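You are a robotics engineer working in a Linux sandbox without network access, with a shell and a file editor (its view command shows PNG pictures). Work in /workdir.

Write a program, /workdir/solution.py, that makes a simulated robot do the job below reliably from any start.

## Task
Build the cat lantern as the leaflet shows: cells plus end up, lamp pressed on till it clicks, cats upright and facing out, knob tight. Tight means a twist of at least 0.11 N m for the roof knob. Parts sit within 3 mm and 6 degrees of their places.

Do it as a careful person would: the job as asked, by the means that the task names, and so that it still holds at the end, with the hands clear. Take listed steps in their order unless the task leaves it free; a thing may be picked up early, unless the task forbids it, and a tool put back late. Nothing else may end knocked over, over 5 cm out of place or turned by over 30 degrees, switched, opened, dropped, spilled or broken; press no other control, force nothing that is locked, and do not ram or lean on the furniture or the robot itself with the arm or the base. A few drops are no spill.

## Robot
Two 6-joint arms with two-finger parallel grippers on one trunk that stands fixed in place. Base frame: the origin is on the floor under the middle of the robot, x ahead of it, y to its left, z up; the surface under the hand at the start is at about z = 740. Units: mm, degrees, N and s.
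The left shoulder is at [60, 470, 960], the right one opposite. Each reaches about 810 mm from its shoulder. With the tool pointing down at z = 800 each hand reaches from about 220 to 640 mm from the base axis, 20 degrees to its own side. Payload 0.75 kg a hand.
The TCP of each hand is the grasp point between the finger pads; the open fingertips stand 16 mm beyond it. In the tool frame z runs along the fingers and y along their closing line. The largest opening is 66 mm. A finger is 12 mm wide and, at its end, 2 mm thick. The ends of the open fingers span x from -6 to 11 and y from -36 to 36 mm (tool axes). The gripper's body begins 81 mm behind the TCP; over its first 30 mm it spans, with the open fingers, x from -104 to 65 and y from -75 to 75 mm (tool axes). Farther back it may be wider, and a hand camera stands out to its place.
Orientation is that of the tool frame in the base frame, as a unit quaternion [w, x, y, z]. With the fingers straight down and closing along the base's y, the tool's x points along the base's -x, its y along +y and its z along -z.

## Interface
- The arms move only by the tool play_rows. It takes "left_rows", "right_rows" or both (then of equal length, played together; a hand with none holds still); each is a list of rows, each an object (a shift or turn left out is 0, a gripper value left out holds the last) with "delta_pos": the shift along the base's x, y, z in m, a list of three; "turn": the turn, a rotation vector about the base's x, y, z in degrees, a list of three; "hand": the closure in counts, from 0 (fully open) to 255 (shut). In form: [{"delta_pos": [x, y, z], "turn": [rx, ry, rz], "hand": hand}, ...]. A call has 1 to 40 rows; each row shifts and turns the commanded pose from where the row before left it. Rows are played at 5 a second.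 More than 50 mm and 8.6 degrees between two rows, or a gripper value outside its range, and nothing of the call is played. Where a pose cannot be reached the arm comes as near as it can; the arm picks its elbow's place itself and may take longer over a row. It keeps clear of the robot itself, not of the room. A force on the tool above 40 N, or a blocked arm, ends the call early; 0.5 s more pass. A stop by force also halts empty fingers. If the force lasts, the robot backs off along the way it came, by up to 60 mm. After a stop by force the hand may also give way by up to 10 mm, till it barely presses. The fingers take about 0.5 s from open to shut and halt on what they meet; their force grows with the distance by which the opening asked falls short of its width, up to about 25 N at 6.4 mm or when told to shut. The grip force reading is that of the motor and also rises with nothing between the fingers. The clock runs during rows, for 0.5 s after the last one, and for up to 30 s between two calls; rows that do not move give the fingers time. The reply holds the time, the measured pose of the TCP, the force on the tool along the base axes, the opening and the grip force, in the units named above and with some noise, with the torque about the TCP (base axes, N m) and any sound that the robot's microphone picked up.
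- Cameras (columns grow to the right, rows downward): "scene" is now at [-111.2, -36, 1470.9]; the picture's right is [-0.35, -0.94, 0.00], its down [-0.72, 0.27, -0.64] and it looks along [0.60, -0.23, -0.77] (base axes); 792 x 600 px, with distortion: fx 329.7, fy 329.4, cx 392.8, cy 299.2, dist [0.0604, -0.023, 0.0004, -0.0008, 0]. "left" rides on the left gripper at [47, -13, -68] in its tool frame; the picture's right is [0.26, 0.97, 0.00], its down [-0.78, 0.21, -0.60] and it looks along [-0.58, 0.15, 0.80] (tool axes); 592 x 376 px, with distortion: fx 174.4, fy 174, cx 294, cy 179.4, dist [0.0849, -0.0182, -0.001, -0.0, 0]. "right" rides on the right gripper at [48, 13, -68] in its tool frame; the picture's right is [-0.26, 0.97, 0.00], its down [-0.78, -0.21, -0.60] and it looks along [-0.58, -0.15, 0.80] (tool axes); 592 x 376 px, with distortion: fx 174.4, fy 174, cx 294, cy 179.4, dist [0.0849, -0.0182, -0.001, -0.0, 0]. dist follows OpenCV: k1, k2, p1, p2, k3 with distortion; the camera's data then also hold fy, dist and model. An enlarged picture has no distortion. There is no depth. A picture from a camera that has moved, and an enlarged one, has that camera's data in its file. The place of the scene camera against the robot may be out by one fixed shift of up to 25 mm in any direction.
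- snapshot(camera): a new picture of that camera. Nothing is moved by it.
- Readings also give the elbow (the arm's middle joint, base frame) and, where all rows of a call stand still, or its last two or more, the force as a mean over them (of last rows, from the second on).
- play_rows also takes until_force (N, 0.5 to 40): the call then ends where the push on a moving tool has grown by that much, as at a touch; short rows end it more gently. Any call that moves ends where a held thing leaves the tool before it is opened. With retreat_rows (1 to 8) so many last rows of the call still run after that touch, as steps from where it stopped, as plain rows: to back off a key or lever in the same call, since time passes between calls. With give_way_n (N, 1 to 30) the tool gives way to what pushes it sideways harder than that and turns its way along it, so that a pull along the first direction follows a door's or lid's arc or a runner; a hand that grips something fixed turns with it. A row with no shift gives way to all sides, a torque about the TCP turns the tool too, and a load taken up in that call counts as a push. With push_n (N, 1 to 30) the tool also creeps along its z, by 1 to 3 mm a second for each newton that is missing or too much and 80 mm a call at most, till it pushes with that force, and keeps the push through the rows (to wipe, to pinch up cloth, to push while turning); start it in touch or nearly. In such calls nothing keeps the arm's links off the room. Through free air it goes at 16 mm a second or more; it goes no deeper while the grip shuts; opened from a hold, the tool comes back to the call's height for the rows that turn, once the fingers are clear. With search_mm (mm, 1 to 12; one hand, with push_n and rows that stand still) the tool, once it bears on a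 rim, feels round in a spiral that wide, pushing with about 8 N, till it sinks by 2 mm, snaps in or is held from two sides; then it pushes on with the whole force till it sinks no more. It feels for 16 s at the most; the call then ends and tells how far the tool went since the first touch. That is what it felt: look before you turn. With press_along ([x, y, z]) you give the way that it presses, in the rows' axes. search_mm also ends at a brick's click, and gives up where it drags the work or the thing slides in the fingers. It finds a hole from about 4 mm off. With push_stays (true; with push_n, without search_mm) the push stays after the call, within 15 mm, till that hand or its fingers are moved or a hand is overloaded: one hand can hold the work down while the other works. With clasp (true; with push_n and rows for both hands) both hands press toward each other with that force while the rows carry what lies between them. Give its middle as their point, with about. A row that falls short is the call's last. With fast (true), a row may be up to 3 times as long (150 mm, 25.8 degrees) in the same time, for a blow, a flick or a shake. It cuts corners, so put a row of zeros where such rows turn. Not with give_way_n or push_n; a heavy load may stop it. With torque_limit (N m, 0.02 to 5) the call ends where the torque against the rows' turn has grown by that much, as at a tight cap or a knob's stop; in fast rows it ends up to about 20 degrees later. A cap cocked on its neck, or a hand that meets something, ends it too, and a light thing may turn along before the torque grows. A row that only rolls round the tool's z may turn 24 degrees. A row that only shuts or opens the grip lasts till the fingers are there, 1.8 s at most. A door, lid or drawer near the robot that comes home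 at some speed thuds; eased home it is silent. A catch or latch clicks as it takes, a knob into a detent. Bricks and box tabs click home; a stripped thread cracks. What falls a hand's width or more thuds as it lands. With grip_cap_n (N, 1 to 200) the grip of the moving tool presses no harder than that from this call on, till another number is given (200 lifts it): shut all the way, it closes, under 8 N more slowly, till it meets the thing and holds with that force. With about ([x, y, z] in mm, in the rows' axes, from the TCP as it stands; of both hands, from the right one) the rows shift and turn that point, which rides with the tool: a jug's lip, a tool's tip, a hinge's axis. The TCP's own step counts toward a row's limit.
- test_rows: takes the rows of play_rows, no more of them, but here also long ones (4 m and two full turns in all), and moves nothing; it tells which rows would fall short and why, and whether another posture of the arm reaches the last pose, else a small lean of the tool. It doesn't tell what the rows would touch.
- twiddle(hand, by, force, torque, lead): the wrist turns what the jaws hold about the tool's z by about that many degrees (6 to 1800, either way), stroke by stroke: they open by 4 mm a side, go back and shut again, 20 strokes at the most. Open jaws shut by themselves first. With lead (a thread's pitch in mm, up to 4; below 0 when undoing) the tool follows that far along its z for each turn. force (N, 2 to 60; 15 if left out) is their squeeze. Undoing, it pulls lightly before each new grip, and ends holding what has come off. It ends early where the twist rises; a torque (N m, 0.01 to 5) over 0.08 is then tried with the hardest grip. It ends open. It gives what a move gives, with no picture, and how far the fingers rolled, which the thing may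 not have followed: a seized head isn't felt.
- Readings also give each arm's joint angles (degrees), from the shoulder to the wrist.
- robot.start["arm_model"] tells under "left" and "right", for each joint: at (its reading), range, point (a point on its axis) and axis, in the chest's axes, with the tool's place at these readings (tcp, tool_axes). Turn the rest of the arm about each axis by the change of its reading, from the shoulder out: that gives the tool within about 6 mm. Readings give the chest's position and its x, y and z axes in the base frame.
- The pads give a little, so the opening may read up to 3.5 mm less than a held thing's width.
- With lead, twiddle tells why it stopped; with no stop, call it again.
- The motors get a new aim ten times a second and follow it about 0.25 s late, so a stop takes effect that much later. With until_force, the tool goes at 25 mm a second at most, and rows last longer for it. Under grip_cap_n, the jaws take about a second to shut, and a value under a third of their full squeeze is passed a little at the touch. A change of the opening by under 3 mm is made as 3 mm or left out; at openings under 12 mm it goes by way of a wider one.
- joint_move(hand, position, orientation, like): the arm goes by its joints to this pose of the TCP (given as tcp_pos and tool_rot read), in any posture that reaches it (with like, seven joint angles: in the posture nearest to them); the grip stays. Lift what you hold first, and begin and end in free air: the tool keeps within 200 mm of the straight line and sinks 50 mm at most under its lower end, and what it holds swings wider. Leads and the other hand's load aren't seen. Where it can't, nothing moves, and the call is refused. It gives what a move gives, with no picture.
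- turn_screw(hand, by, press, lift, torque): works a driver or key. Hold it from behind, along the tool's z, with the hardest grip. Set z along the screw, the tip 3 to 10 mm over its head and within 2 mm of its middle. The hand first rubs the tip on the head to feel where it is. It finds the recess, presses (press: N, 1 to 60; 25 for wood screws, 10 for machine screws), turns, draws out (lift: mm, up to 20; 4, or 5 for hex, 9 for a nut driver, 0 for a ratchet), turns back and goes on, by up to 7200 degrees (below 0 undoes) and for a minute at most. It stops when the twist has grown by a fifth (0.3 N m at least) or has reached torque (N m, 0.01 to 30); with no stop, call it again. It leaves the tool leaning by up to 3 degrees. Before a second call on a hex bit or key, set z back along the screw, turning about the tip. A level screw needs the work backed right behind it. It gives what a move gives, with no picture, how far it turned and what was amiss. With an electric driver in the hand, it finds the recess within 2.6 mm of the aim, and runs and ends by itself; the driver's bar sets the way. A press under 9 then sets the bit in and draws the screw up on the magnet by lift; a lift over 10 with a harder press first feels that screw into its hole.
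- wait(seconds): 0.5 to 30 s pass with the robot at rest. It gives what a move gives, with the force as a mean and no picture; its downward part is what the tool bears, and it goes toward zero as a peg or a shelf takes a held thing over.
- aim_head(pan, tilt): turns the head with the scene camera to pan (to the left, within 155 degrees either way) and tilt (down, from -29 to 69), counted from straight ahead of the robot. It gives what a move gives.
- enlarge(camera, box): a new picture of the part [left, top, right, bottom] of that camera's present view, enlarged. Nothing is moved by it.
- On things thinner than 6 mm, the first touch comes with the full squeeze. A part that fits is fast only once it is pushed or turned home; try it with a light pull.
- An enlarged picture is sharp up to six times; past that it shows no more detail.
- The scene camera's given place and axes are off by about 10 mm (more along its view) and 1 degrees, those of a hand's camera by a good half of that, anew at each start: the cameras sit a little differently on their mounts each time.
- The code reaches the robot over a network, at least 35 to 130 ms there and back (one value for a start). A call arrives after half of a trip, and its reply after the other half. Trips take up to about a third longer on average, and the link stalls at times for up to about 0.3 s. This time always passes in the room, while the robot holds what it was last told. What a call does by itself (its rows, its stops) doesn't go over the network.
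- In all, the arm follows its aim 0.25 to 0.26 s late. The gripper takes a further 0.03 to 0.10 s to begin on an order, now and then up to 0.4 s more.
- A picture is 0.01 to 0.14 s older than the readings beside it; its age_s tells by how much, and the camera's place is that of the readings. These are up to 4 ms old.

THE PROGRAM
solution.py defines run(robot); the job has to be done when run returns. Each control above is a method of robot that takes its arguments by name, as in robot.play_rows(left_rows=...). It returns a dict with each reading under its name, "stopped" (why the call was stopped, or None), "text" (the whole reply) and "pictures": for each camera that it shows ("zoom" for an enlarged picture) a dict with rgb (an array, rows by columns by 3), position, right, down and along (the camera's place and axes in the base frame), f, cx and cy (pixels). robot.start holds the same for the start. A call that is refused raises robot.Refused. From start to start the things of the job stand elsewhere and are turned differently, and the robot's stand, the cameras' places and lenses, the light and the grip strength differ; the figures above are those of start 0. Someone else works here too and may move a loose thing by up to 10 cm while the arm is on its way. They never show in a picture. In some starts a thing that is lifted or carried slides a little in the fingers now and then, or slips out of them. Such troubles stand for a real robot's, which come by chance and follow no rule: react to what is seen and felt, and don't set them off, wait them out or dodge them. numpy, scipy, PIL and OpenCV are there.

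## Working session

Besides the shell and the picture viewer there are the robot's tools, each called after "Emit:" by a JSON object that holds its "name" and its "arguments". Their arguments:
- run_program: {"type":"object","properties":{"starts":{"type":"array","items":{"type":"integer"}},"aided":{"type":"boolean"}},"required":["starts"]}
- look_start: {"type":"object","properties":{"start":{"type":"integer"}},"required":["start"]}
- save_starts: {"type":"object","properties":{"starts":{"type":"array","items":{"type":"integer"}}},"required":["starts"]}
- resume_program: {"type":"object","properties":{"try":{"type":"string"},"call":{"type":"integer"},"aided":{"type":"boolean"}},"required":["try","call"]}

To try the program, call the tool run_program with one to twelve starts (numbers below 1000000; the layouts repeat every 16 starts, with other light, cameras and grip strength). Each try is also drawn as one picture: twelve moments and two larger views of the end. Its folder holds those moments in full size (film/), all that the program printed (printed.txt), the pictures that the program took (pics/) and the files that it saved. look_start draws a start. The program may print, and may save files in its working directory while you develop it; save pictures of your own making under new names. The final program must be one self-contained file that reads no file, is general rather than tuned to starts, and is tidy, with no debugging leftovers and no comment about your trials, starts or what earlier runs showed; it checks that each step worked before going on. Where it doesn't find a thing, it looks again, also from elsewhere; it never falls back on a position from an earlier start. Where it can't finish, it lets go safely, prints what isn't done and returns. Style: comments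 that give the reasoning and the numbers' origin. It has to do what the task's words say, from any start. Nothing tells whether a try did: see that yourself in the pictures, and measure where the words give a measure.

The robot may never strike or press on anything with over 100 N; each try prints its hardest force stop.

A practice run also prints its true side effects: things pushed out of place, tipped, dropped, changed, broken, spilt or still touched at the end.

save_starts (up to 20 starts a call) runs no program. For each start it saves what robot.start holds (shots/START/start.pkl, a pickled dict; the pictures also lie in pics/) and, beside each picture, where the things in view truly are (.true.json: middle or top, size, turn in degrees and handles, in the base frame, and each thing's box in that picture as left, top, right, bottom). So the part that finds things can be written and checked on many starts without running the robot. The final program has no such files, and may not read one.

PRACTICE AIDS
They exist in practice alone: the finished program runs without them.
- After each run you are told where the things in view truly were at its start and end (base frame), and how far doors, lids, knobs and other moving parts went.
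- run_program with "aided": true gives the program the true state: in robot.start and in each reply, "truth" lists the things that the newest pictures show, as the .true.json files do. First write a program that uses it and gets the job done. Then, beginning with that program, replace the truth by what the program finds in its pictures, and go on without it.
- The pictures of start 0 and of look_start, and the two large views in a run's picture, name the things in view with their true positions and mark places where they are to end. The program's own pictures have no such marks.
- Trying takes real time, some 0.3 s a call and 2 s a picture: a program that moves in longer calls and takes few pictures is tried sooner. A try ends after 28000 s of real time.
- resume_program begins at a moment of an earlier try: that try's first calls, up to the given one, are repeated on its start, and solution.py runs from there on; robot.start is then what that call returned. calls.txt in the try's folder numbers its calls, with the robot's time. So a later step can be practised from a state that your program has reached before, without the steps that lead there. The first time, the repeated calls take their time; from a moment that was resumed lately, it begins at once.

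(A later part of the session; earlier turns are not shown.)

```bash
cd /workdir && cat src/40_arm.py src/45_hand.py src/50_room.py
```

```text
# ---------------------------------------------------------------- kinematics
# Lengths as in robot.start["arm_model"].  Joints: waist, shoulder, elbow, forearm roll, wrist
# pitch, wrist roll.  The limits keep some degrees from the joints' ends, from a straight elbow
# (11 degrees) and from a straight wrist, where the robot's own solver might change posture.

UPPER_ARM, FOREARM, HAND = np.array([59.55, 0, 300]), 300, 199.744
LOWEST = np.array([-120, -60, 20, -160, 10, -168])
HIGHEST = np.array([120, 66, 160, 160, 120, 168])


def about(axis, angle):
    """Rotation matrices about the coordinate axis 0, 1 or 2, for any number of angles."""
    c, s = np.cos(np.asarray(angle) * RAD), np.sin(np.asarray(angle) * RAD)
    R = np.zeros(c.shape + (3, 3))
    i, j = (axis + 1) % 3, (axis + 2) % 3
    R[..., axis, axis], R[..., i, i], R[..., j, j], R[..., i, j], R[..., j, i] = 1, c, c, -s, s
    return R


def chain(q):
    """The tool's pose in the shoulder's frame, and a point and the axis of each joint."""
    R = [about(2, q[0])]
    for axis, angle in zip((1, 1, 2, 1, 2), q[1:]):
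        R.append(R[-1] @ about(axis, angle))
    elbow = R[1] @ UPPER_ARM
    wrist = elbow + R[2][:, 2] * FOREARM
    points = np.array([0 * Z, 0 * Z, elbow, wrist, wrist, wrist])
    axes = np.array([r[:, k] for r, k in zip(R, (2, 1, 1, 2, 1, 2))])
    return pose(wrist + R[5][:, 2] * HAND, R[5]), points, axes


def leverage(q, point):
    """How a point on the tool shifts (mm) and turns (degrees) with a degree of each joint: 6 x 6."""
    _, points, axes = chain(q)
    return np.c_[np.cross(axes, point - points) * RAD, axes].T


def joints_for(T):
    """The joints, elbow up, that give these tool poses; a straight elbow where out of reach."""
    wrist = T[..., :3, 3] - T[..., :3, 2] * HAND
    upper, crank = norm(UPPER_ARM), np.arctan2(UPPER_ARM[0], UPPER_ARM[2])
    bend = np.arccos(np.clip(((wrist ** 2).sum(-1) - upper ** 2 - FOREARM ** 2) / (2 * upper * FOREARM), -1, 1))
    lean = (np.arctan2(norm(wrist[..., :2], axis=-1), wrist[..., 2])
            - np.arctan2(FOREARM * np.sin(bend), upper + FOREARM * np.cos(bend)))
    waist = np.arctan2(wrist[..., 1], wrist[..., 0])
    M = np.swapaxes(about(2, waist / RAD) @ about(1, (lean + bend) / RAD), -1, -2) @ T[..., :3, :3]
    return np.stack([waist, lean - crank, bend + crank, np.arctan2(M[..., 1, 2], M[..., 0, 2]),
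                     np.arccos(np.clip(M[..., 2, 2], -1, 1)), np.arctan2(M[..., 2, 1], -M[..., 2, 0])], -1) / RAD


def room_in_joints(q):
    return np.minimum(q - LOWEST, HIGHEST - q).min(-1)


def weight_on_joints(q):
    """The torques (N m) of the arm's own weight, from the masses of a ViperX 300's links."""
    T, points, axes = chain(q)
    elbow, wrist = points[2:4]
    masses = ((1, 0.79, 0.68 * elbow), (2, 0.32, elbow + 0.35 * (wrist - elbow)),
              (3, 0.41, elbow + 0.84 * (wrist - elbow)), (4, 0.115, wrist + 45 * T[:3, 2]),
              (5, 0.6, wrist + 120 * T[:3, 2] - 12 * T[:3, 0]))
    return sum(kg * 0.00981 * (np.cross(Z, middle - points) * axes).sum(1) * (np.arange(6) <= link)
               for link, kg, middle in masses)
# ---------------------------------------------------------------- an arm

SAG = np.array([0, 0.13, 0.17, 0.8, 0.8, 0.8])       # degrees that a joint gives per N m
PLAY = np.array([0.12, 0.14, 0.1, 0.18, 0.2, 0.17])  # degrees that friction leaves it behind its command,
DRAG = np.array([0, 0.09, 0.08, 0.1, 0.1, 0.1])      # and how many more per N m
WOBBLE = spread(0.6, 0.18)                           # how far any move strays from its aim, by chance
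WIDEST = 66.0
# What is unknown of an arm at first: the zeros of its joints, its shoulder's place against the
# board (as far as the scene camera is off) and its camera's place on the hand.
DOUBT = np.array([0.6, 0.6, 0.6, 2.5, 2.5, 2.5, 15, 15, 5, 0.3, 0.3, 1.5, 5, 5, 5, 0.6, 0.6, 0.6])
SCATTER = spread(0.4, 0.15)                          # what a calibrated arm is still off by


def quaternion_pose(position, q):
    return pose(position, Rotation.from_quat(np.roll(q, -1)).as_matrix())


def camera_pose(picture):
    axes = np.array([picture['right'], picture['down'], picture['along']]).T
    return pose(picture['position'], Rotation.from_matrix(axes).as_matrix())


class Arm:
    """An arm, its calibration against the board, and moves that allow for its soft joints."""

    def __init__(self, robot, side):
        self.robot, self.side = robot, side
        self.sign = 1 if side == 'left' else -1
        self.shoulder = at(60, 470 * self.sign, 960)
        self.stand = self.shoulder
        self.errors, self.doubt, self.sightings = np.zeros(18), np.diag(DOUBT ** 2), []
        self.local = np.eye(4)
        self.tool = Frame(np.eye(4))
        self.lens = inv(self.reading(robot.start)) @ camera_pose(robot.start['pictures'][side])
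        self.camera = Frame(self.lens, parent=self.tool)
        self.fingers = [Frame(np.eye(4), parent=self.tool, shape=shape) for shape in FINGERS]
        self.forearm = Frame(np.eye(4), shape=LOWER_ARM)
        self.body = [*self.fingers, Frame(np.eye(4), parent=self.tool, shape=PALMS[side]), self.forearm]
        self.read(robot.start)
        # For each joint an offset and factors on its sag and its play; then how far off self.sent may be.
        self.habits = np.repeat([0.0, 1, 1], 6)
        self.habit_doubt = np.diag(np.repeat([0.04, 0.15, 0.2, 0], 6) ** 2)
        self.lose_track()

    def reading(self, reply):
        return quaternion_pose(reply[self.side + '_tcp_pos'], reply[self.side + '_tool_rot'])

    def read(self, reply):
        """Takes the readings.  Joint angles and tool pose are both rounded, so they are averaged."""
        q = np.delete(reply[self.side + '_joint angles'], 2) * np.array([-self.sign, 1, 1] * 2)
        q[5] *= -self.sign
        T, told = chain(q)[0], inv(self.shoulder) @ self.reading(reply)
        J = leverage(q, T[:3, 3])
        miss = np.r_[told[:3, 3] - T[:3, 3], turn_of(told @ inv(T))]
        self.q = q + np.linalg.solve(J.T @ J + 2 * np.eye(6), J.T @ miss)
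        self.width = reply[self.side + '_gripper_width']
        self.force = np.array(reply[self.side + '_ft_force'])
        self.update()

    def update(self):
        self.tool.T = self.tool_at(self.q)
        self.camera.T = nudged(self.lens, self.errors[12:])
        for finger, way in zip(self.fingers, (1, -1)):
            finger.T = at(y=way * self.width / 2)
        self.forearm.T = self.tool.T @ self.wrist(self.q)

    def wrist(self, q):
        """The forearm's end in the tool's frame."""
        q = q + self.errors[:6]
        return pose(-HAND * Z, about(2, -q[..., 5]) @ about(1, -q[..., 4]))

    def base(self):
        return self.local @ nudged(self.stand, self.errors[6:12])

    def tool_at(self, q):
        """Where the tool truly is, in the board's frame, at these joint readings."""
        return self.base() @ chain(q + self.errors[:6])[0]

    def joints(self, T):
        return joints_for(inv(self.base()) @ T) - self.errors[:6]

    def camera_at(self, q):
        """The camera's pose at these readings, and how it changes with each of the errors."""
        T = chain(q + self.errors[:6])[0] @ nudged(self.lens, self.errors[12:])
        J = np.kron(np.eye(2), T[:3, :3].T) @ leverage(q + self.errors[:6], T[:3, 3])
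        return nudged(self.stand, self.errors[6:12]) @ T, np.c_[J, transfer(T), np.eye(6)]

    def tool_doubt(self):
        J = transfer(inv(self.camera.T)) @ self.camera_at(self.q)[1]
        return J @ self.doubt @ J.T + SCATTER

    def calibrate(self):
        """Adds the tool's pose as just measured, and finds the errors that explain all such poses."""
        J = transfer(self.camera.T)
        self.sightings.append((self.q, self.camera.place(), np.linalg.inv(J @ (self.tool.cov + SCATTER) @ J.T)))
        for _ in range(3):
            information, pull = np.diag(DOUBT ** -2), -self.errors / DOUBT ** 2
            for q, seen, weight in self.sightings:
                T, J = self.camera_at(q)
                miss = change_of(T, seen)
                weight = weight / (1 + miss @ weight @ miss / 12)
                information, pull = information + J.T @ weight @ J, pull + J.T @ weight @ miss
            self.doubt = np.linalg.inv(information)
            self.errors = self.errors + self.doubt @ pull
        self.local = np.eye(4)
        self.update()

    def shift(self, motion):
        """Carries all that is known of the arm's place along with a motion against the board."""
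        self.stand, self.local = motion @ self.stand, np.eye(4)
        self.sightings = [(q, motion @ seen, weight) for q, seen, weight in self.sightings]
        self.update()

    def anchor(self, seen):
        """Makes the readings agree, in postures near this one, with the camera's pose as seen."""
        self.update()
        self.local = nudged(np.eye(4), change_of(np.eye(4), seen @ inv(self.camera.place()) @ self.local))
        self.update()

    def lag(self, q, way, push=0 * Z):
        """The matrix that gives, from the habits, how far each joint stays behind its command.

        way is the sign of each joint's motion, and push the force (N) that the tool is to exert.
        """
        load = weight_on_joints(q) + leverage(q, chain(q)[0][:3, 3])[:3].T @ push / -(1000 * RAD)
        return np.hstack([np.eye(6), np.diag(-SAG * load), np.diag(way * (PLAY + DRAG * np.abs(load)))])

    def lose_track(self):
        """Guesses the commanded pose anew, after the robot has changed it by itself."""
        self.sent = chain(self.q + self.lag(self.q, 0) @ self.habits)[0]
        self.habit_doubt[18:], self.habit_doubt[:, 18:] = 0, 0
        self.habit_doubt[18:, 18:] = spread(8, 0.5)

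    def learn(self, command, way):
        """A Kalman filter's step: the joints that were sliding at a move's end show their lag."""
        sliding = np.abs(way) > 0.9
        J = leverage(self.q, chain(self.q)[0][:3, 3])
        back = np.linalg.solve(J.T @ J + 0.01 * np.eye(6), J.T)
        H = np.hstack([self.lag(self.q, way), back])[sliding]
        miss = (command - self.q)[sliding] - H[:, :18] @ self.habits
        noise = (back @ WOBBLE @ back.T + 0.07 ** 2 * np.eye(6))[np.ix_(sliding, sliding)]
        self.habit_doubt[:6, :6] += 0.01 ** 2 * np.eye(6)
        surprise = miss @ np.linalg.solve(H @ self.habit_doubt @ H.T + noise, miss)
        #dbg if surprise>15: dbg('   surprise',self.side,surprise,miss,sliding*1)
        if surprise > 40:
            self.habit_doubt[18:, 18:] += spread(3, 0.3)
        gain = self.habit_doubt @ H.T @ np.linalg.inv(H @ self.habit_doubt @ H.T + noise)
        step = gain @ miss
        self.habits += step[:18]
        self.sent = pose(self.sent[:3, 3] - step[18:21], turn(-step[21:]) @ self.sent[:3, :3])
        self.habit_doubt -= gain @ H @ self.habit_doubt

    def follow(self, path, free=True):
        """Moves through these joint readings, a row for each, and returns the last reply.

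        Each joint is commanded ahead by its lag.  The last row takes the play back: a joint
        left straining against its friction would creep on.  Only free moves are learned from.
        """
        path = np.array([self.q, *path])
        last, commands = len(path) - 1, []
        for k in range(1, last + 1):
            way = np.clip((path[min(k + 1, last)] - path[max(k - 2, 0)]) / 0.05, -1, 1)
            commands.append(path[k] + self.lag(path[k], way) @ self.habits)
        rest = path[-1] + self.lag(path[-1], 0) @ self.habits
        reply = self.send([chain(q)[0] for q in commands + commands[-1:] * 2 + [rest]])
        if free and not reply['stopped']:
            self.learn(commands[-1], way * ((self.q - path[max(last - 3, 0)]) * way > 0.05))
        return reply

    def press(self, force):
        """Presses straight down on what the tool touches.

        A command that merely lay deeper would shove sideways too, as the joints are not equally
        stiff; so each joint is given the lag that its share of the force takes.
        """
        way = np.sign(-leverage(self.q, chain(self.q)[0][:3, 3])[2]) * [0, 1, 1, 0, 0, 0]
        command = self.q + self.lag(self.q, way, -Z * force) @ self.habits
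        steps = np.linspace(joints_for(self.sent), command, 4)[1:]
        return self.send([chain(q)[0] for q in [*steps, command, command, command]])

    def send(self, poses):
        """Plays rows that take the commanded pose through these poses of the shoulder's frame."""
        rows = []
        for T in poses:
            shift, swing = T[:3, 3] - self.sent[:3, 3], turn_of(T @ inv(self.sent))
            count = int(max(norm(shift) / 49, norm(swing) / 8.5)) + 1
            rows += [{'delta_pos': (shift / count / 1000).tolist(), 'turn': (swing / count).tolist()}] * count
            self.sent = T
        for start in range(0, len(rows), 40):
            reply = self.robot.play_rows(**{self.side + '_rows': rows[start:start + 40]})
            self.read(reply)
            if reply['stopped']:
                self.lose_track()
                break
        return reply

    def swing(self, stops):
        """Goes by the joints through these joint readings, nearly as fast as rows may."""
        path, q = [], self.q
        for goal in stops:
            probes = [chain(p)[0] for p in np.linspace(q, goal, 9)]
            steps = np.array([change_of(a, b) for a, b in zip(probes, probes[1:])])
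            count = int(8 * max(norm(steps[:, :3], axis=1).max() / 42, norm(steps[:, 3:], axis=1).max() / 8)) + 1
            path += list(np.linspace(q, goal, count + 1)[1:])
            q = goal
        # The last two rows are halved, so that the arm does not swing past its goal.
        before = ([self.q] + path)[-2]
        return self.follow(path[:-1] + [0.4 * before + 0.6 * q, 0.1 * before + 0.9 * q, q])

    def slide(self, T, pace=15, free=True):
        """Goes straight to a tool pose, by pace mm a row."""
        change = change_of(self.tool.T, T)
        count = int(max(norm(change[:3]) / pace, norm(change[3:]) / 4)) + 1
        shares = [*np.arange(1, count) / count, *[1 - 0.25 / count] * int(norm(change[:3]) > 6), 1]
        return self.follow([self.joints(nudged(self.tool.T, change * share)) for share in shares], free)

    def grip(self, width):
        """Sets the opening; 0 shuts the fingers with their full force."""
        counts = int(np.clip(round(255 * (1 - width / WIDEST)), 0, 255))
        reply = self.robot.play_rows(**{self.side + '_rows': [{'hand': counts}]})
        self.read(reply)
        return reply
# ---------------------------------------------------------------- keeping clear

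def sprinkled(shape, gap):
    """Points all over a shape, about gap mm apart."""
    points = []
    for a, b, c in shape.triangles:
        steps = np.linspace(0, 1, int(2 * max(norm(b - a), norm(c - a), norm(c - b)) / gap) + 2)
        u, v = (w[np.add.outer(steps, steps) < 1.001, None] for w in np.meshgrid(steps, steps))
        points.append(a + u * (b - a) + v * (c - a))
    points = np.concatenate([shape.triangles.reshape(-1, 3), *points])
    return points[np.unique(np.floor(points / gap), axis=0, return_index=True)[1]]


TIP_POINTS = sprinkled(FINGERS[0], 3)
TIP_POINTS = TIP_POINTS[TIP_POINTS[:, 2] > -16]
ROOT_POINTS = sprinkled(FINGERS[0], 8)
ROOT_POINTS = ROOT_POINTS[ROOT_POINTS[:, 2] < -14]
PALM_POINTS = {side: sprinkled(shape, 12) for side, shape in PALMS.items()}
FOREARM_POINTS = sprinkled(LOWER_ARM, 22)


def hand_points(side, width):
    """Points on the fingers' ends, on their roots and on the rest of the hand."""
    pairs = [np.r_[p + Y * width / 2, p * [1, -1, 1] - Y * width / 2] for p in (TIP_POINTS, ROOT_POINTS)]
    return [*pairs, PALM_POINTS[side]]


class Room:
    """The height of what stands on the table, on a millimetre grid in the board's frame."""

    CORNER, SIZE = np.array([-480, -760]), (900, 1520)

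    def __init__(self, things):
        heights = np.full(self.SIZE[::-1], TABLE_Z, np.float32)
        triangles = np.concatenate([carry(t.place(), t.shape.triangles) for t in things])
        triangles = triangles[np.cross(triangles[:, 1] - triangles[:, 0], triangles[:, 2] - triangles[:, 0])[:, 2] > 1e-6]
        spots = np.round((triangles[..., :2] - self.CORNER) * 16).astype(np.int32)
        tops = triangles[..., 2].max(1)
        for k in np.argsort(tops):
            cv2.fillConvexPoly(heights, spots[k], float(tops[k]), cv2.LINE_8, 4)
        self.grown = {0: heights}

    def height(self, points, margin=0):
        """The greatest height within margin mm of each point."""
        if margin not in self.grown:
            less = max(m for m in self.grown if m < margin)
            disc = cv2.getStructuringElement(cv2.MORPH_ELLIPSE, (2 * (margin - less) + 1,) * 2)
            self.grown[margin] = cv2.dilate(self.grown[less], disc)
        u, v = (np.clip((points[..., k] - self.CORNER[k] + 0.5).astype(np.int32), 0, self.SIZE[k] - 1) for k in (0, 1))
        return self.grown[margin][v, u]

    def clear(self, poses, points, margin):
        """For each pose, whether these points of its frame stay margin mm beside everything, or half that over it."""
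        poses = poses.astype(np.float32)
        placed = np.float32(points) @ poses[:, :3, :3].transpose(0, 2, 1) + poses[:, None, :3, 3]
        return (placed[..., 2] > self.height(placed, margin) + margin / 2).all(1)

    def takes_hand(self, poses, side, width, margins):
        """For each tool pose, whether the fingers' ends, their roots and the palm keep their margins."""
        good = np.ones(len(poses), bool)
        for points, margin in zip(hand_points(side, width), margins):
            good[good] = self.clear(poses[good], points, margin)
        return good
```

```bash
cd /workdir && cat src/65_planning.py src/70_building.py
```

```text
# ---------------------------------------------------------------- choosing grips
# The kit lies mostly on the left and the lantern on the right, and with the tool upright
# neither arm reaches both.  So every grip is rated for each arm where a part lies and where it
# belongs, and a part is passed from hand to hand if no one grip serves for both.

GAP = 12             # the open fingers are this much wider than the part
BACK = 40            # the fingers come and go by this much along their length
PASSING = 6          # what passing a part costs, against about 1 for leaning the tool by 30 degrees


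def opened(width):
    """Openings under 12 mm are reached by way of wider ones, so they are not asked for."""
    return np.clip(width + GAP, 15, WIDEST)


def strain(q):
    """What a posture costs: joints near their ends, and a twisted wrist."""
    slack = room_in_joints(q)
    cost = np.maximum(10 - slack, 0) ** 2 / 40 + (np.abs(q[..., 3]) + np.abs(q[..., 5])) / 300
    return np.where(slack > 0, cost, np.inf)


def effort(arm, room, poses, widths, moves):
    """What it costs to work at each of these tool poses; infinite where the arm cannot.

    moves lists the way there and back as (rise, mm back along the tool, whether the hand is open).
    """
    shape, poses = poses.shape[:-2], poses.reshape(-1, 4, 4)
    widths = np.broadcast_to(widths, shape).ravel()
    legs = [shifted(poses @ at(z=-back), Z * rise) for rise, back, _ in moves]
    q = np.array([arm.joints(leg) for leg in legs])
    cost = strain(q).max(0) + (angle_between(poses[:, :3, 2], -Z) / 30) ** 2
    # Near a straight wrist a short move would whirl the forearm round.
    cost[np.ptp(q, axis=0).max(1) > 40] = np.inf
    good = np.isfinite(cost)
    for margins, fine in (((1, 2, 5), np.inf), ((2, 4, 8), 8), ((3, 6, 12), 1.5), ((5, 9, 16), 0.7)):
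        for leg, joints, (_, _, is_open) in zip(legs, q, moves):
            for width in np.unique(widths):
                mine = good & (widths == width)
                good[mine] = room.takes_hand(leg[mine], arm.side, opened(width) if is_open else width, margins)
            good[good] = room.clear(leg[good] @ arm.wrist(joints[good]), FOREARM_POINTS, 16)
        cost[~good] += fine
    return cost.reshape(shape)


def headroom(kind, T, room):
    """How far a part must rise from a pose to be 8 mm clear of everything."""
    points = carry(T, kind.points)
    return max(20, (room.height(points, 8) - points[:, 2]).max() + 8)


def pick_efforts(arm, room, part):
    """The cost of taking a part, for each of its grips and each turn that maps it on itself."""
    kind = part.kind
    rise = headroom(kind, part.T, room)
    moves = [(0, 0, True), (0, BACK / 2, True), (0, BACK, True), (rise / 2, 0, False), (rise, 0, False)]
    return effort(arm, room, part.T @ kind.turns @ kind.grips[:, None], kind.widths[:, None], moves) + kind.costs[:, None]


def place_efforts(arm, room, kind, seat, grips, widths):
    """The cost of seating a part, for each of these grips, each turn and each height of letting go."""
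    rise = max(headroom(kind, seat, room), kind.entry + 8)
    poses = seat @ kind.turns @ grips[:, None]
    return np.stack([effort(arm, room, poses, np.reshape(widths, (-1, 1)), [
        (rise, 0, False), ((rise + drop) / 2, 0, False), (drop, 0, True), (drop, BACK / 2, True), (drop, BACK, True)])
        + drop / 10 for drop in kind.drops], -1)


def best_of(costs):
    """The least cost in a table, and where it stands."""
    return costs.min(), np.unravel_index(costs.argmin(), costs.shape)


def hands_apart(other, T, side, width):
    """The least distance from a hand to the points of another.  The palm's points lie far apart, so it needs more."""
    tips, roots, palm = hand_points(side, width)
    gaps = other.query(carry(T, np.concatenate([tips, roots, palm])), distance_upper_bound=22)[0]
    return (np.minimum(gaps, 22) - np.repeat([0, 4, 12], [len(tips), len(roots), len(palm)])).min()


class Ways:
    """What it costs to bring a part to one seat from any grip, with up to two passes."""

    def __init__(self, bench, kind, seat, room):
        self.bench, self.kind, self.seat, self.known = bench, kind, seat, {}
        direct = {arm: place_efforts(arm, room, kind, seat, kind.grips, kind.widths).min((1, 2)) + kind.costs
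                  for arm in bench.arms}
        # A first guess at the passes: two hands need about a right angle between them.
        axes = (kind.turns @ kind.grips[:, None])[..., :3, 2]
        apart = np.einsum('ik,jtk->ijt', axes[:, 0], axes).min(2)
        passing = np.where(apart < 0.6, PASSING + 1.5 * (1 + apart) ** 2, np.inf)
        self.hoped = [direct]
        for _ in range(2):
            self.hoped.append({arm: np.minimum(direct[arm], (passing + self.hoped[-1][bench.other(arm)]).min(1))
                               for arm in direct})

    def cost(self, arm, g, passes=2):
        """The cost from holding a part by its grip number g."""
        if (arm, g, passes) not in self.known:
            cost = self.hoped[0][arm][g]
            if self.hoped[passes][arm][g] < cost:
                cost = min(cost, self.meeting(arm, self.kind.grips[g], self.kind.widths[g], passes - 1)[0])
            self.known[arm, g, passes] = cost
        return self.known[arm, g, passes]

    def meeting(self, giver, grip, width, more=1):
        """The best pass, with so many more to follow at most: cost, giver's tool pose, taker's grip and width."""
        bench, kind, taker = self.bench, self.kind, self.bench.other(giver)
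        turns = kind.turns[::1 + kind.folds // 24]
        grips = (turns @ kind.grips[:, None]).reshape(-1, 4, 4)
        hoped = np.repeat(self.hoped[more][taker], len(turns))
        near = np.flatnonzero(np.isfinite(hoped) & (grips[:, :3, 2] @ grip[:3, 2] < 0.6))
        grips, hoped, numbers = grips[near], hoped[near], near // len(turns)
        # The hands meet midway between the shoulders, each from its own side, at any spin about that line.
        across = unit(grips[:, :3, 2] - grip[:3, 2]) * giver.sign
        side = unit(np.cross(across, grips[:, :3, 2] + grip[:3, 2] + 0.01 * grip[:3, 0]))
        middle = (grips[:, :3] @ [*PINCH, 1] + carry(grip, PINCH)) / 2
        spins = pose([-70, bench.deck.T[1, 3], 200], about(1, np.arange(0, 360, 20)))
        places = spins @ inv(pose(middle, np.stack([side, across, np.cross(side, across)], -1)))[:, None]
        tools = {giver: places @ grip, taker: places @ grips[:, None]}
        postures = sum(strain(arm.joints(T)) + strain(arm.joints(T @ at(z=-BACK))) / 2 + np.maximum(T[..., 2, 2], 0) * 4
                       for arm, T in tools.items())
        costs = PASSING + postures.min(1, initial=np.inf) / 2
        hand = [cKDTree(carry(grip, np.concatenate(hand_points(giver.side, w)))) for w in (width, opened(width))]
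        room, best = bench.room(), (np.inf,)
        for k in np.argsort(costs + hoped):
            if costs[k] + hoped[k] >= best[0]:
                break
            # First the taker's open hand comes, then the giver's opens and goes.
            gap, held, spin = 9, kind.widths[numbers[k]], postures[k].argmin()
            for given, G, w in ((0, grips[k], held), (0, grips[k], opened(held)), (1, grips[k], held),
                                (0, grips[k] @ at(z=-15), opened(held)), (1, shifted(grips[k], 15 * grip[:3, 2]), held)):
                gap = min(gap, hands_apart(hand[given], G, taker.side, w)) if gap > 2 else gap
            cost = costs[k] + (9 - gap) ** 2 / 8
            if gap > 2 and cost + hoped[k] < best[0] and all(
                    room.takes_hand(T[k, spin, None], arm.side, WIDEST, (20, 20, 20))[0] for arm, T in tools.items()):
                cost += self.cost(taker, numbers[k], more)
                if cost < best[0]:
                    best = (cost, tools[giver][k, spin], grips[k], held)
        return best


def in_order(bench, kind, seats):
    """The ways to some seats, in an order that leaves the hand room at all of them.

    It is found backward: the last seat is the one that is easiest with all the others filled.
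    """
    seats, ordered = list(seats), []
    spare = [p for p in bench.parts if p.kind is kind and p.seat is None]
    while seats:
        ways = [Ways(bench, kind, seat, bench.room(spare * (not ordered), [
            Part(kind, other) for other in seats if other is not seat])) for seat in seats]
        last = np.argmin([min(costs.min() for costs in w.hoped[0].values()) for w in ways])
        ordered.insert(0, ways[last])
        del seats[last]
    return ordered


def choose(bench, ordered):
    """The part to take for the first of these seats, the arm, the grip and its width."""
    ways, kind = ordered[0], ordered[0].kind
    parts = [p for p in bench.parts if p.kind is kind and p.seat is None]
    # A part that is hemmed in now may be free later, so the later seats count on room all round.
    room = bench.room(parts)
    later = np.array([[min(*((costs[arm].min(1) + w.hoped[2][arm]).min() for arm in costs), 50) for w in ordered]
                      for costs in ({arm: pick_efforts(arm, room, p) for arm in bench.arms} for p in parts)])[:, 1:]
    options = []
    for k, part in enumerate(parts):
        rest, room = np.delete(later, k, 0), bench.room([part])
        rest = rest[linear_sum_assignment(rest)].sum()
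        for arm in bench.arms:
            options += [(rest + costs.min(), part, arm, g, costs.argmin())
                        for g, costs in enumerate(pick_efforts(arm, room, part))]
    best = (np.inf,)
    for cost, part, arm, g, t in sorted(options, key=lambda o: o[0] + ways.hoped[2][o[2]][o[3]]):
        if cost + ways.hoped[2][arm][g] >= best[0] or len(ways.known) > 60 and np.isfinite(best[0]):
            break
        if cost + ways.cost(arm, g) < best[0]:
            best = (cost + ways.cost(arm, g), part, arm, kind.turns[t] @ kind.grips[g], kind.widths[g])
    if len(best) == 1:
        raise Trouble(f'no hand can bring a {kind.name} to its place')
    return best[1:]
# ---------------------------------------------------------------- building

class Lost(Trouble):
    """A part is not where it was thought to be."""

    def __init__(self, part):
        super().__init__(f'the {part.kind.name} is not where it was')
        self.part = part


def doubt_in_hand(part, shift, angle):
    """A held part's covariance.  Between the pads it can slide, and swing about their closing line."""
    J = transfer(pose(-PINCH) @ part.T)
    return J @ spread((shift, 0.6, shift), (0.8, angle, 2)) @ J.T


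class Builder:
    """Takes the parts one by one to their seats, and checks each move by sight and touch."""

    def __init__(self, robot):
        self.bench = Bench(robot)

    def check_held(self, arm, part):
        """The pads give by up to 3.5 mm; on the thin panels they read 1.2 mm less."""
        if arm.width < max(part.width - 5, 0.8):
            raise Lost(part)

    def measure_held(self, arm, part, bearers=(), focus=None):
        self.check_held(arm, part)
        first = part.T
        for shift, angle in ((1, 2.5), (4, 12)):
            part.T, part.cov = first, doubt_in_hand(part, shift, angle)
            if self.bench.measure(arm, part, bearers, focus) > 0.4:
                return
        raise Trouble(f'the {part.kind.name} cannot be made out in the hand')

    def take(self, arm, part, grip, width):
        """With the open hand BACK mm from a part: measures it, reaches for it and shuts the fingers."""
        for _ in range(3):
            if self.bench.measure(arm, part) < 0.3:
                raise Lost(part)
            goal = part.place() @ grip
            miss = change_of(arm.tool.T, goal @ at(z=-BACK))
            if norm(miss[:2]) < 2.5 and norm(miss[3:]) < 4:
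                break
            arm.slide(goal @ at(z=-BACK))
        for back in (14, 0, 0, 0):
            stopped = arm.slide(goal @ at(z=-back), 8, free=back > 0)['stopped']
            miss = change_of(goal, arm.tool.T)
            #dbg dbg('  reached',back,miss,arm.force)
            if stopped or norm(miss[:3]) < 1.4:
                break
        if norm(miss[:3]) < 3:
            arm.grip(0)
            #dbg dbg('gripped',part.kind.name,arm.width,change_of(goal,arm.tool.T),arm.force)
            if max(width - 4, 0.8) < arm.width < width + 1.5:
                # The pads centre the part and square it to themselves.
                return inv(nudged(grip, miss * [1, 0, 1, 0, 1, 0]))
            arm.grip(opened(width))
        arm.slide(goal @ at(z=-BACK))
        raise Trouble(f'the fingers did not get hold of the {part.kind.name}')

    def pick(self, part, arm, grip, width):
        bench = self.bench
        bench.rest(bench.other(arm))
        arm.grip(opened(width))
        bench.travel(arm, arm.joints(part.T @ grip @ at(z=-BACK)))
        part.cov = doubt_at(part, (2, 2, 0.7), (1.5, 1.5, 3))
        held = self.take(arm, part, grip, width)
        rise = headroom(part.kind, part.T, bench.room([part]))
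        part.parent, part.T, part.width = arm.tool, held, width
        arm.slide(shifted(arm.tool.T, Z * rise), 7)
        self.check_held(arm, part)

    def hand_over(self, giver, part, meeting, grip, width):
        bench, taker = self.bench, self.bench.other(giver)
        bench.rest(taker)
        bench.travel(giver, giver.joints(meeting))
        self.measure_held(giver, part)
        taker.grip(opened(width))
        bench.travel(taker, taker.joints(part.place() @ grip @ at(z=-BACK)))
        part.cov = doubt_at(part, 1.5, 0.7)
        held = self.take(taker, part, grip, width)
        giver.grip(opened(part.width))
        part.parent, part.T, part.width = taker.tool, held, width
        giver.slide(giver.tool.T @ at(z=-BACK - 20), 10)
        self.measure_held(taker, part)
        bench.rest(giver)

    def guides(self, kind, seat):
        """The seated parts that guide a part to this seat."""
        found = [p for p in self.bench.parts if p.kind is kind.bearer and norm((p.seat - seat)[:2, 3]) < kind.shape.radius]
        for part in found:
            part.cov = spread(0.3, (0.8, 0.8, 1)) if part.kind is POSTS else spread((1, 1, 0.5), (0.5, 0.5, 1))
        return found

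    def lower(self, arm, part, seat, drop):
        """Brings a held part over its seat and lets it down, feeling whether it goes in."""
        bench, kind = self.bench, part.kind

        def tool_for(height):
            return shifted(guided(seat, bearers, height), Z * height) @ inv(part.T)

        def sink(height, pace):
            """Goes down toward a height; returns the height that the part has reached."""
            goal = tool_for(height)
            arm.slide(goal, pace, free=False)
            self.check_held(arm, part)
            #dbg dbg('  down',height,part.place()[:3,3]-(goal@part.T)[:3,3],arm.force)
            return (part.place() - seat)[2, 3]

        bearers = self.guides(kind, seat)
        lowest = part.points[part.points[:, 2] < 8]
        bench.travel(arm, arm.joints(tool_for(max(headroom(kind, seat, bench.room()), kind.entry + 8) + 6)))
        self.measure_held(arm, part, bearers)
        for _ in range(6):
            arm.slide(tool_for(kind.entry + 5), 6, free=part.place()[2, 3] > seat[2, 3] + kind.entry + 8)
            self.measure_held(arm, part, self.guides(kind, seat), np.r_[
                carry(part.place(), lowest), around(carry(seat, Z * kind.entry), 16)])
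            #dbg dbg('  hover',part.place()[:3,3]-(tool_for(kind.entry+5)@part.T)[:3,3],arm.force)
            if sink(kind.caught - 4.5, 2) < kind.caught:
                break
            #dbg dbg('BLOCKED',kind.name)
        else:
            raise Trouble(f'the {kind.name} does not go into its seat')
        for height in np.linspace(kind.caught, drop - 1, int((kind.caught - drop) / 18) + 2)[1:]:
            if kind.caught - 4.5 > height and sink(height, 4) > height + 6:
                break

    def let_go(self, arm, part):
        arm.grip(opened(part.width))
        part.attach(None)
        arm.slide(arm.tool.T @ at(z=-BACK), 8)

    def check_seated(self, arm, part, seat, drop):
        part.T = shifted(guided(seat, self.guides(part.kind, seat), 0), Z * drop / 3)
        part.cov = spread((0.7, 0.7, 2 + drop / 2), (1.2, 1.2, 1.5))
        if self.bench.measure(arm, part) < 0.3:
            raise Lost(part)
        miss = change_of(seat, part.T)
        #dbg dbg('SEATED',part.kind.name,miss)
        if norm(miss[:2]) > 2.5 or abs(miss[2]) > 2.5 + 1.5 * (part.kind is LAMPS) or norm(miss[3:]) > 5:
            raise Trouble(f'the {part.kind.name} does not sit right')
        part.seat = seat

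    def bring(self, part, ways):
        """Takes a held part to its seat, by way of the other hand where that is better."""
        bench, kind = self.bench, part.kind
        for more in (1, 0, 0, 0):
            arm = next(a for a in bench.arms if a.tool is part.parent)
            grip = inv(part.T)
            cost, (_, k, d) = best_of(place_efforts(arm, bench.room(), kind, ways.seat, grip[None], part.width))
            passing = ways.meeting(arm, grip, part.width, more) if cost > PASSING else (np.inf,)
            #dbg dbg('bring',arm.side,cost,kind.drops[d],passing[0])
            if passing[0] < cost:
                self.hand_over(arm, part, *passing[1:])
            elif np.isfinite(cost):
                seat = ways.seat @ kind.turns[k]
                self.lower(arm, part, seat, kind.drops[d])
                #dbg if kind is KNOBS: return try_knob(self,arm,part,seat)
                self.let_go(arm, part)
                self.check_seated(arm, part, seat, kind.drops[d])
                return
            else:
                break
        raise Trouble(f'no hand can bring the {kind.name} to its place')

    def come_upon(self, part, point, width):
        """Brings the better placed hand, upright and open, with its TCP BACK mm over a point of a seated part."""
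        bench = self.bench
        poses = pose(carry(part.seat, point), np.array([
            pointing(azimuth, tilt, roll - azimuth) for tilt in (0, 2, 4, 7, 11)
            for azimuth in range(0, 360, 30 if tilt else 360) for roll in range(0, 360, 15)]))
        room = bench.room([part])
        costs = np.array([effort(arm, room, poses, width, [(0, 0, True), (0, BACK, True)]) for arm in bench.arms])
        cost, (a, k) = best_of(costs + angle_between(poses[:, :3, 2], -Z) / 2)
        if np.isinf(cost):
            raise Trouble(f'no hand reaches the {part.kind.name} from above')
        arm = bench.arms[a]
        #dbg dbg('UPON',arm.side,cost,angle_between(poses[k,:3,2],-Z))
        bench.rest(bench.other(arm))
        arm.grip(opened(width))
        bench.travel(arm, arm.joints(poses[k] @ at(z=-BACK)))
        part.cov = spread((0.7, 0.7, 1.5), 1)
        bench.measure(arm, part)
        return arm, shifted(poses[k], (part.T - part.seat)[:3, 3])

    def snap_lamp(self):
        """Presses on the lamp's disc, with a fingertip on each side of its boss, till it clicks."""
        lamp = next(p for p in self.bench.parts if p.kind is LAMPS)
        arm, touch = self.come_upon(lamp, Z * (8.9 + 16), 16)
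        arm.slide(touch @ at(z=-14), 8)
        arm.slide(touch @ at(z=2), 4, free=False)
        for force in range(12, 60, 4):
            reply = arm.press(force)
            #dbg dbg('  press',force,change_of(touch,arm.tool.T)[:3],arm.force,reply.get(arm.side+'_mean force'))
            if 'heard' in reply['text'] or reply['stopped']:
                break
        arm.press(2)
        arm.slide(arm.tool.T @ at(z=-BACK), 8, free=False)
        self.check_seated(arm, lamp, lamp.seat, 0)

    def fill(self, ordered):
        """Puts a part in the first of these seats.  What slips or has been moved is sought anew."""
        bench, kind = self.bench, ordered[0].kind
        for tries_left in range(4, -1, -1):
            try:
                part = next((p for p in bench.parts if p.parent), None)
                if part is None:
                    part, *how = choose(bench, ordered)
                    #dbg dbg('CHOSE',kind.name,part.middle(),how[0].side,'tilt',angle_between(how[1][:3,2],-Z),carry(how[1],PINCH))
                    self.pick(part, *how)
                self.bring(part, ordered[0])
                return
            except Trouble as trouble:
                #dbg dbg('TROUBLE',trouble)
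                if not tries_left:
                    raise
                if isinstance(trouble, Lost):
                    bench.parts.remove(trouble.part)
                    bench.search([kind], trouble.part.middle())

    def build(self):
        bench = self.bench
        bench.find_board()
        for arm in bench.arms:
            bench.calibrate(arm)
            bench.rest(arm)
        bench.search([CELLS, CELLS, CELLS, LAMPS, DIFFUSERS, ROOFS, KNOBS])
        for kind, seats in STEPS:
            #dbg if kind in SKIP: continue
            ordered = in_order(bench, kind, seats)
            while ordered:
                self.fill(ordered)
                ordered.pop(0)
            if kind is LAMPS:
                self.snap_lamp()
        for arm in bench.arms:
            bench.rest(arm)


def guided(seat, bearers, height):
    """A seat, shifted and turned as far as its guides stand off their own seats at a height over it."""
    if not bearers:
        return seat
    meant = np.concatenate([around([*b.seat[:2, 3], seat[2, 3] + height], (3, 3, 0)) for b in bearers])
    found = np.concatenate([carry(b.T @ inv(b.seat), points) for b, points in zip(bearers, meant.reshape(-1, 8, 3))])
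    a, b = ((points - points.mean(0)) @ [1, 1j, 0] for points in (meant, found))
    yaw = np.angle((b * a.conj()).sum()) / RAD
    return pose(found.mean(0) * [1, 1, 0]) @ at(yaw=yaw) @ pose(-meant.mean(0) * [1, 1, 0]) @ seat


def run(robot):
    try:
        Builder(robot).build()
        print('The lantern is built.')
    except Trouble as trouble:
        #dbg dbg('GAVE UP',trouble)
        print('Not done:', trouble)
```

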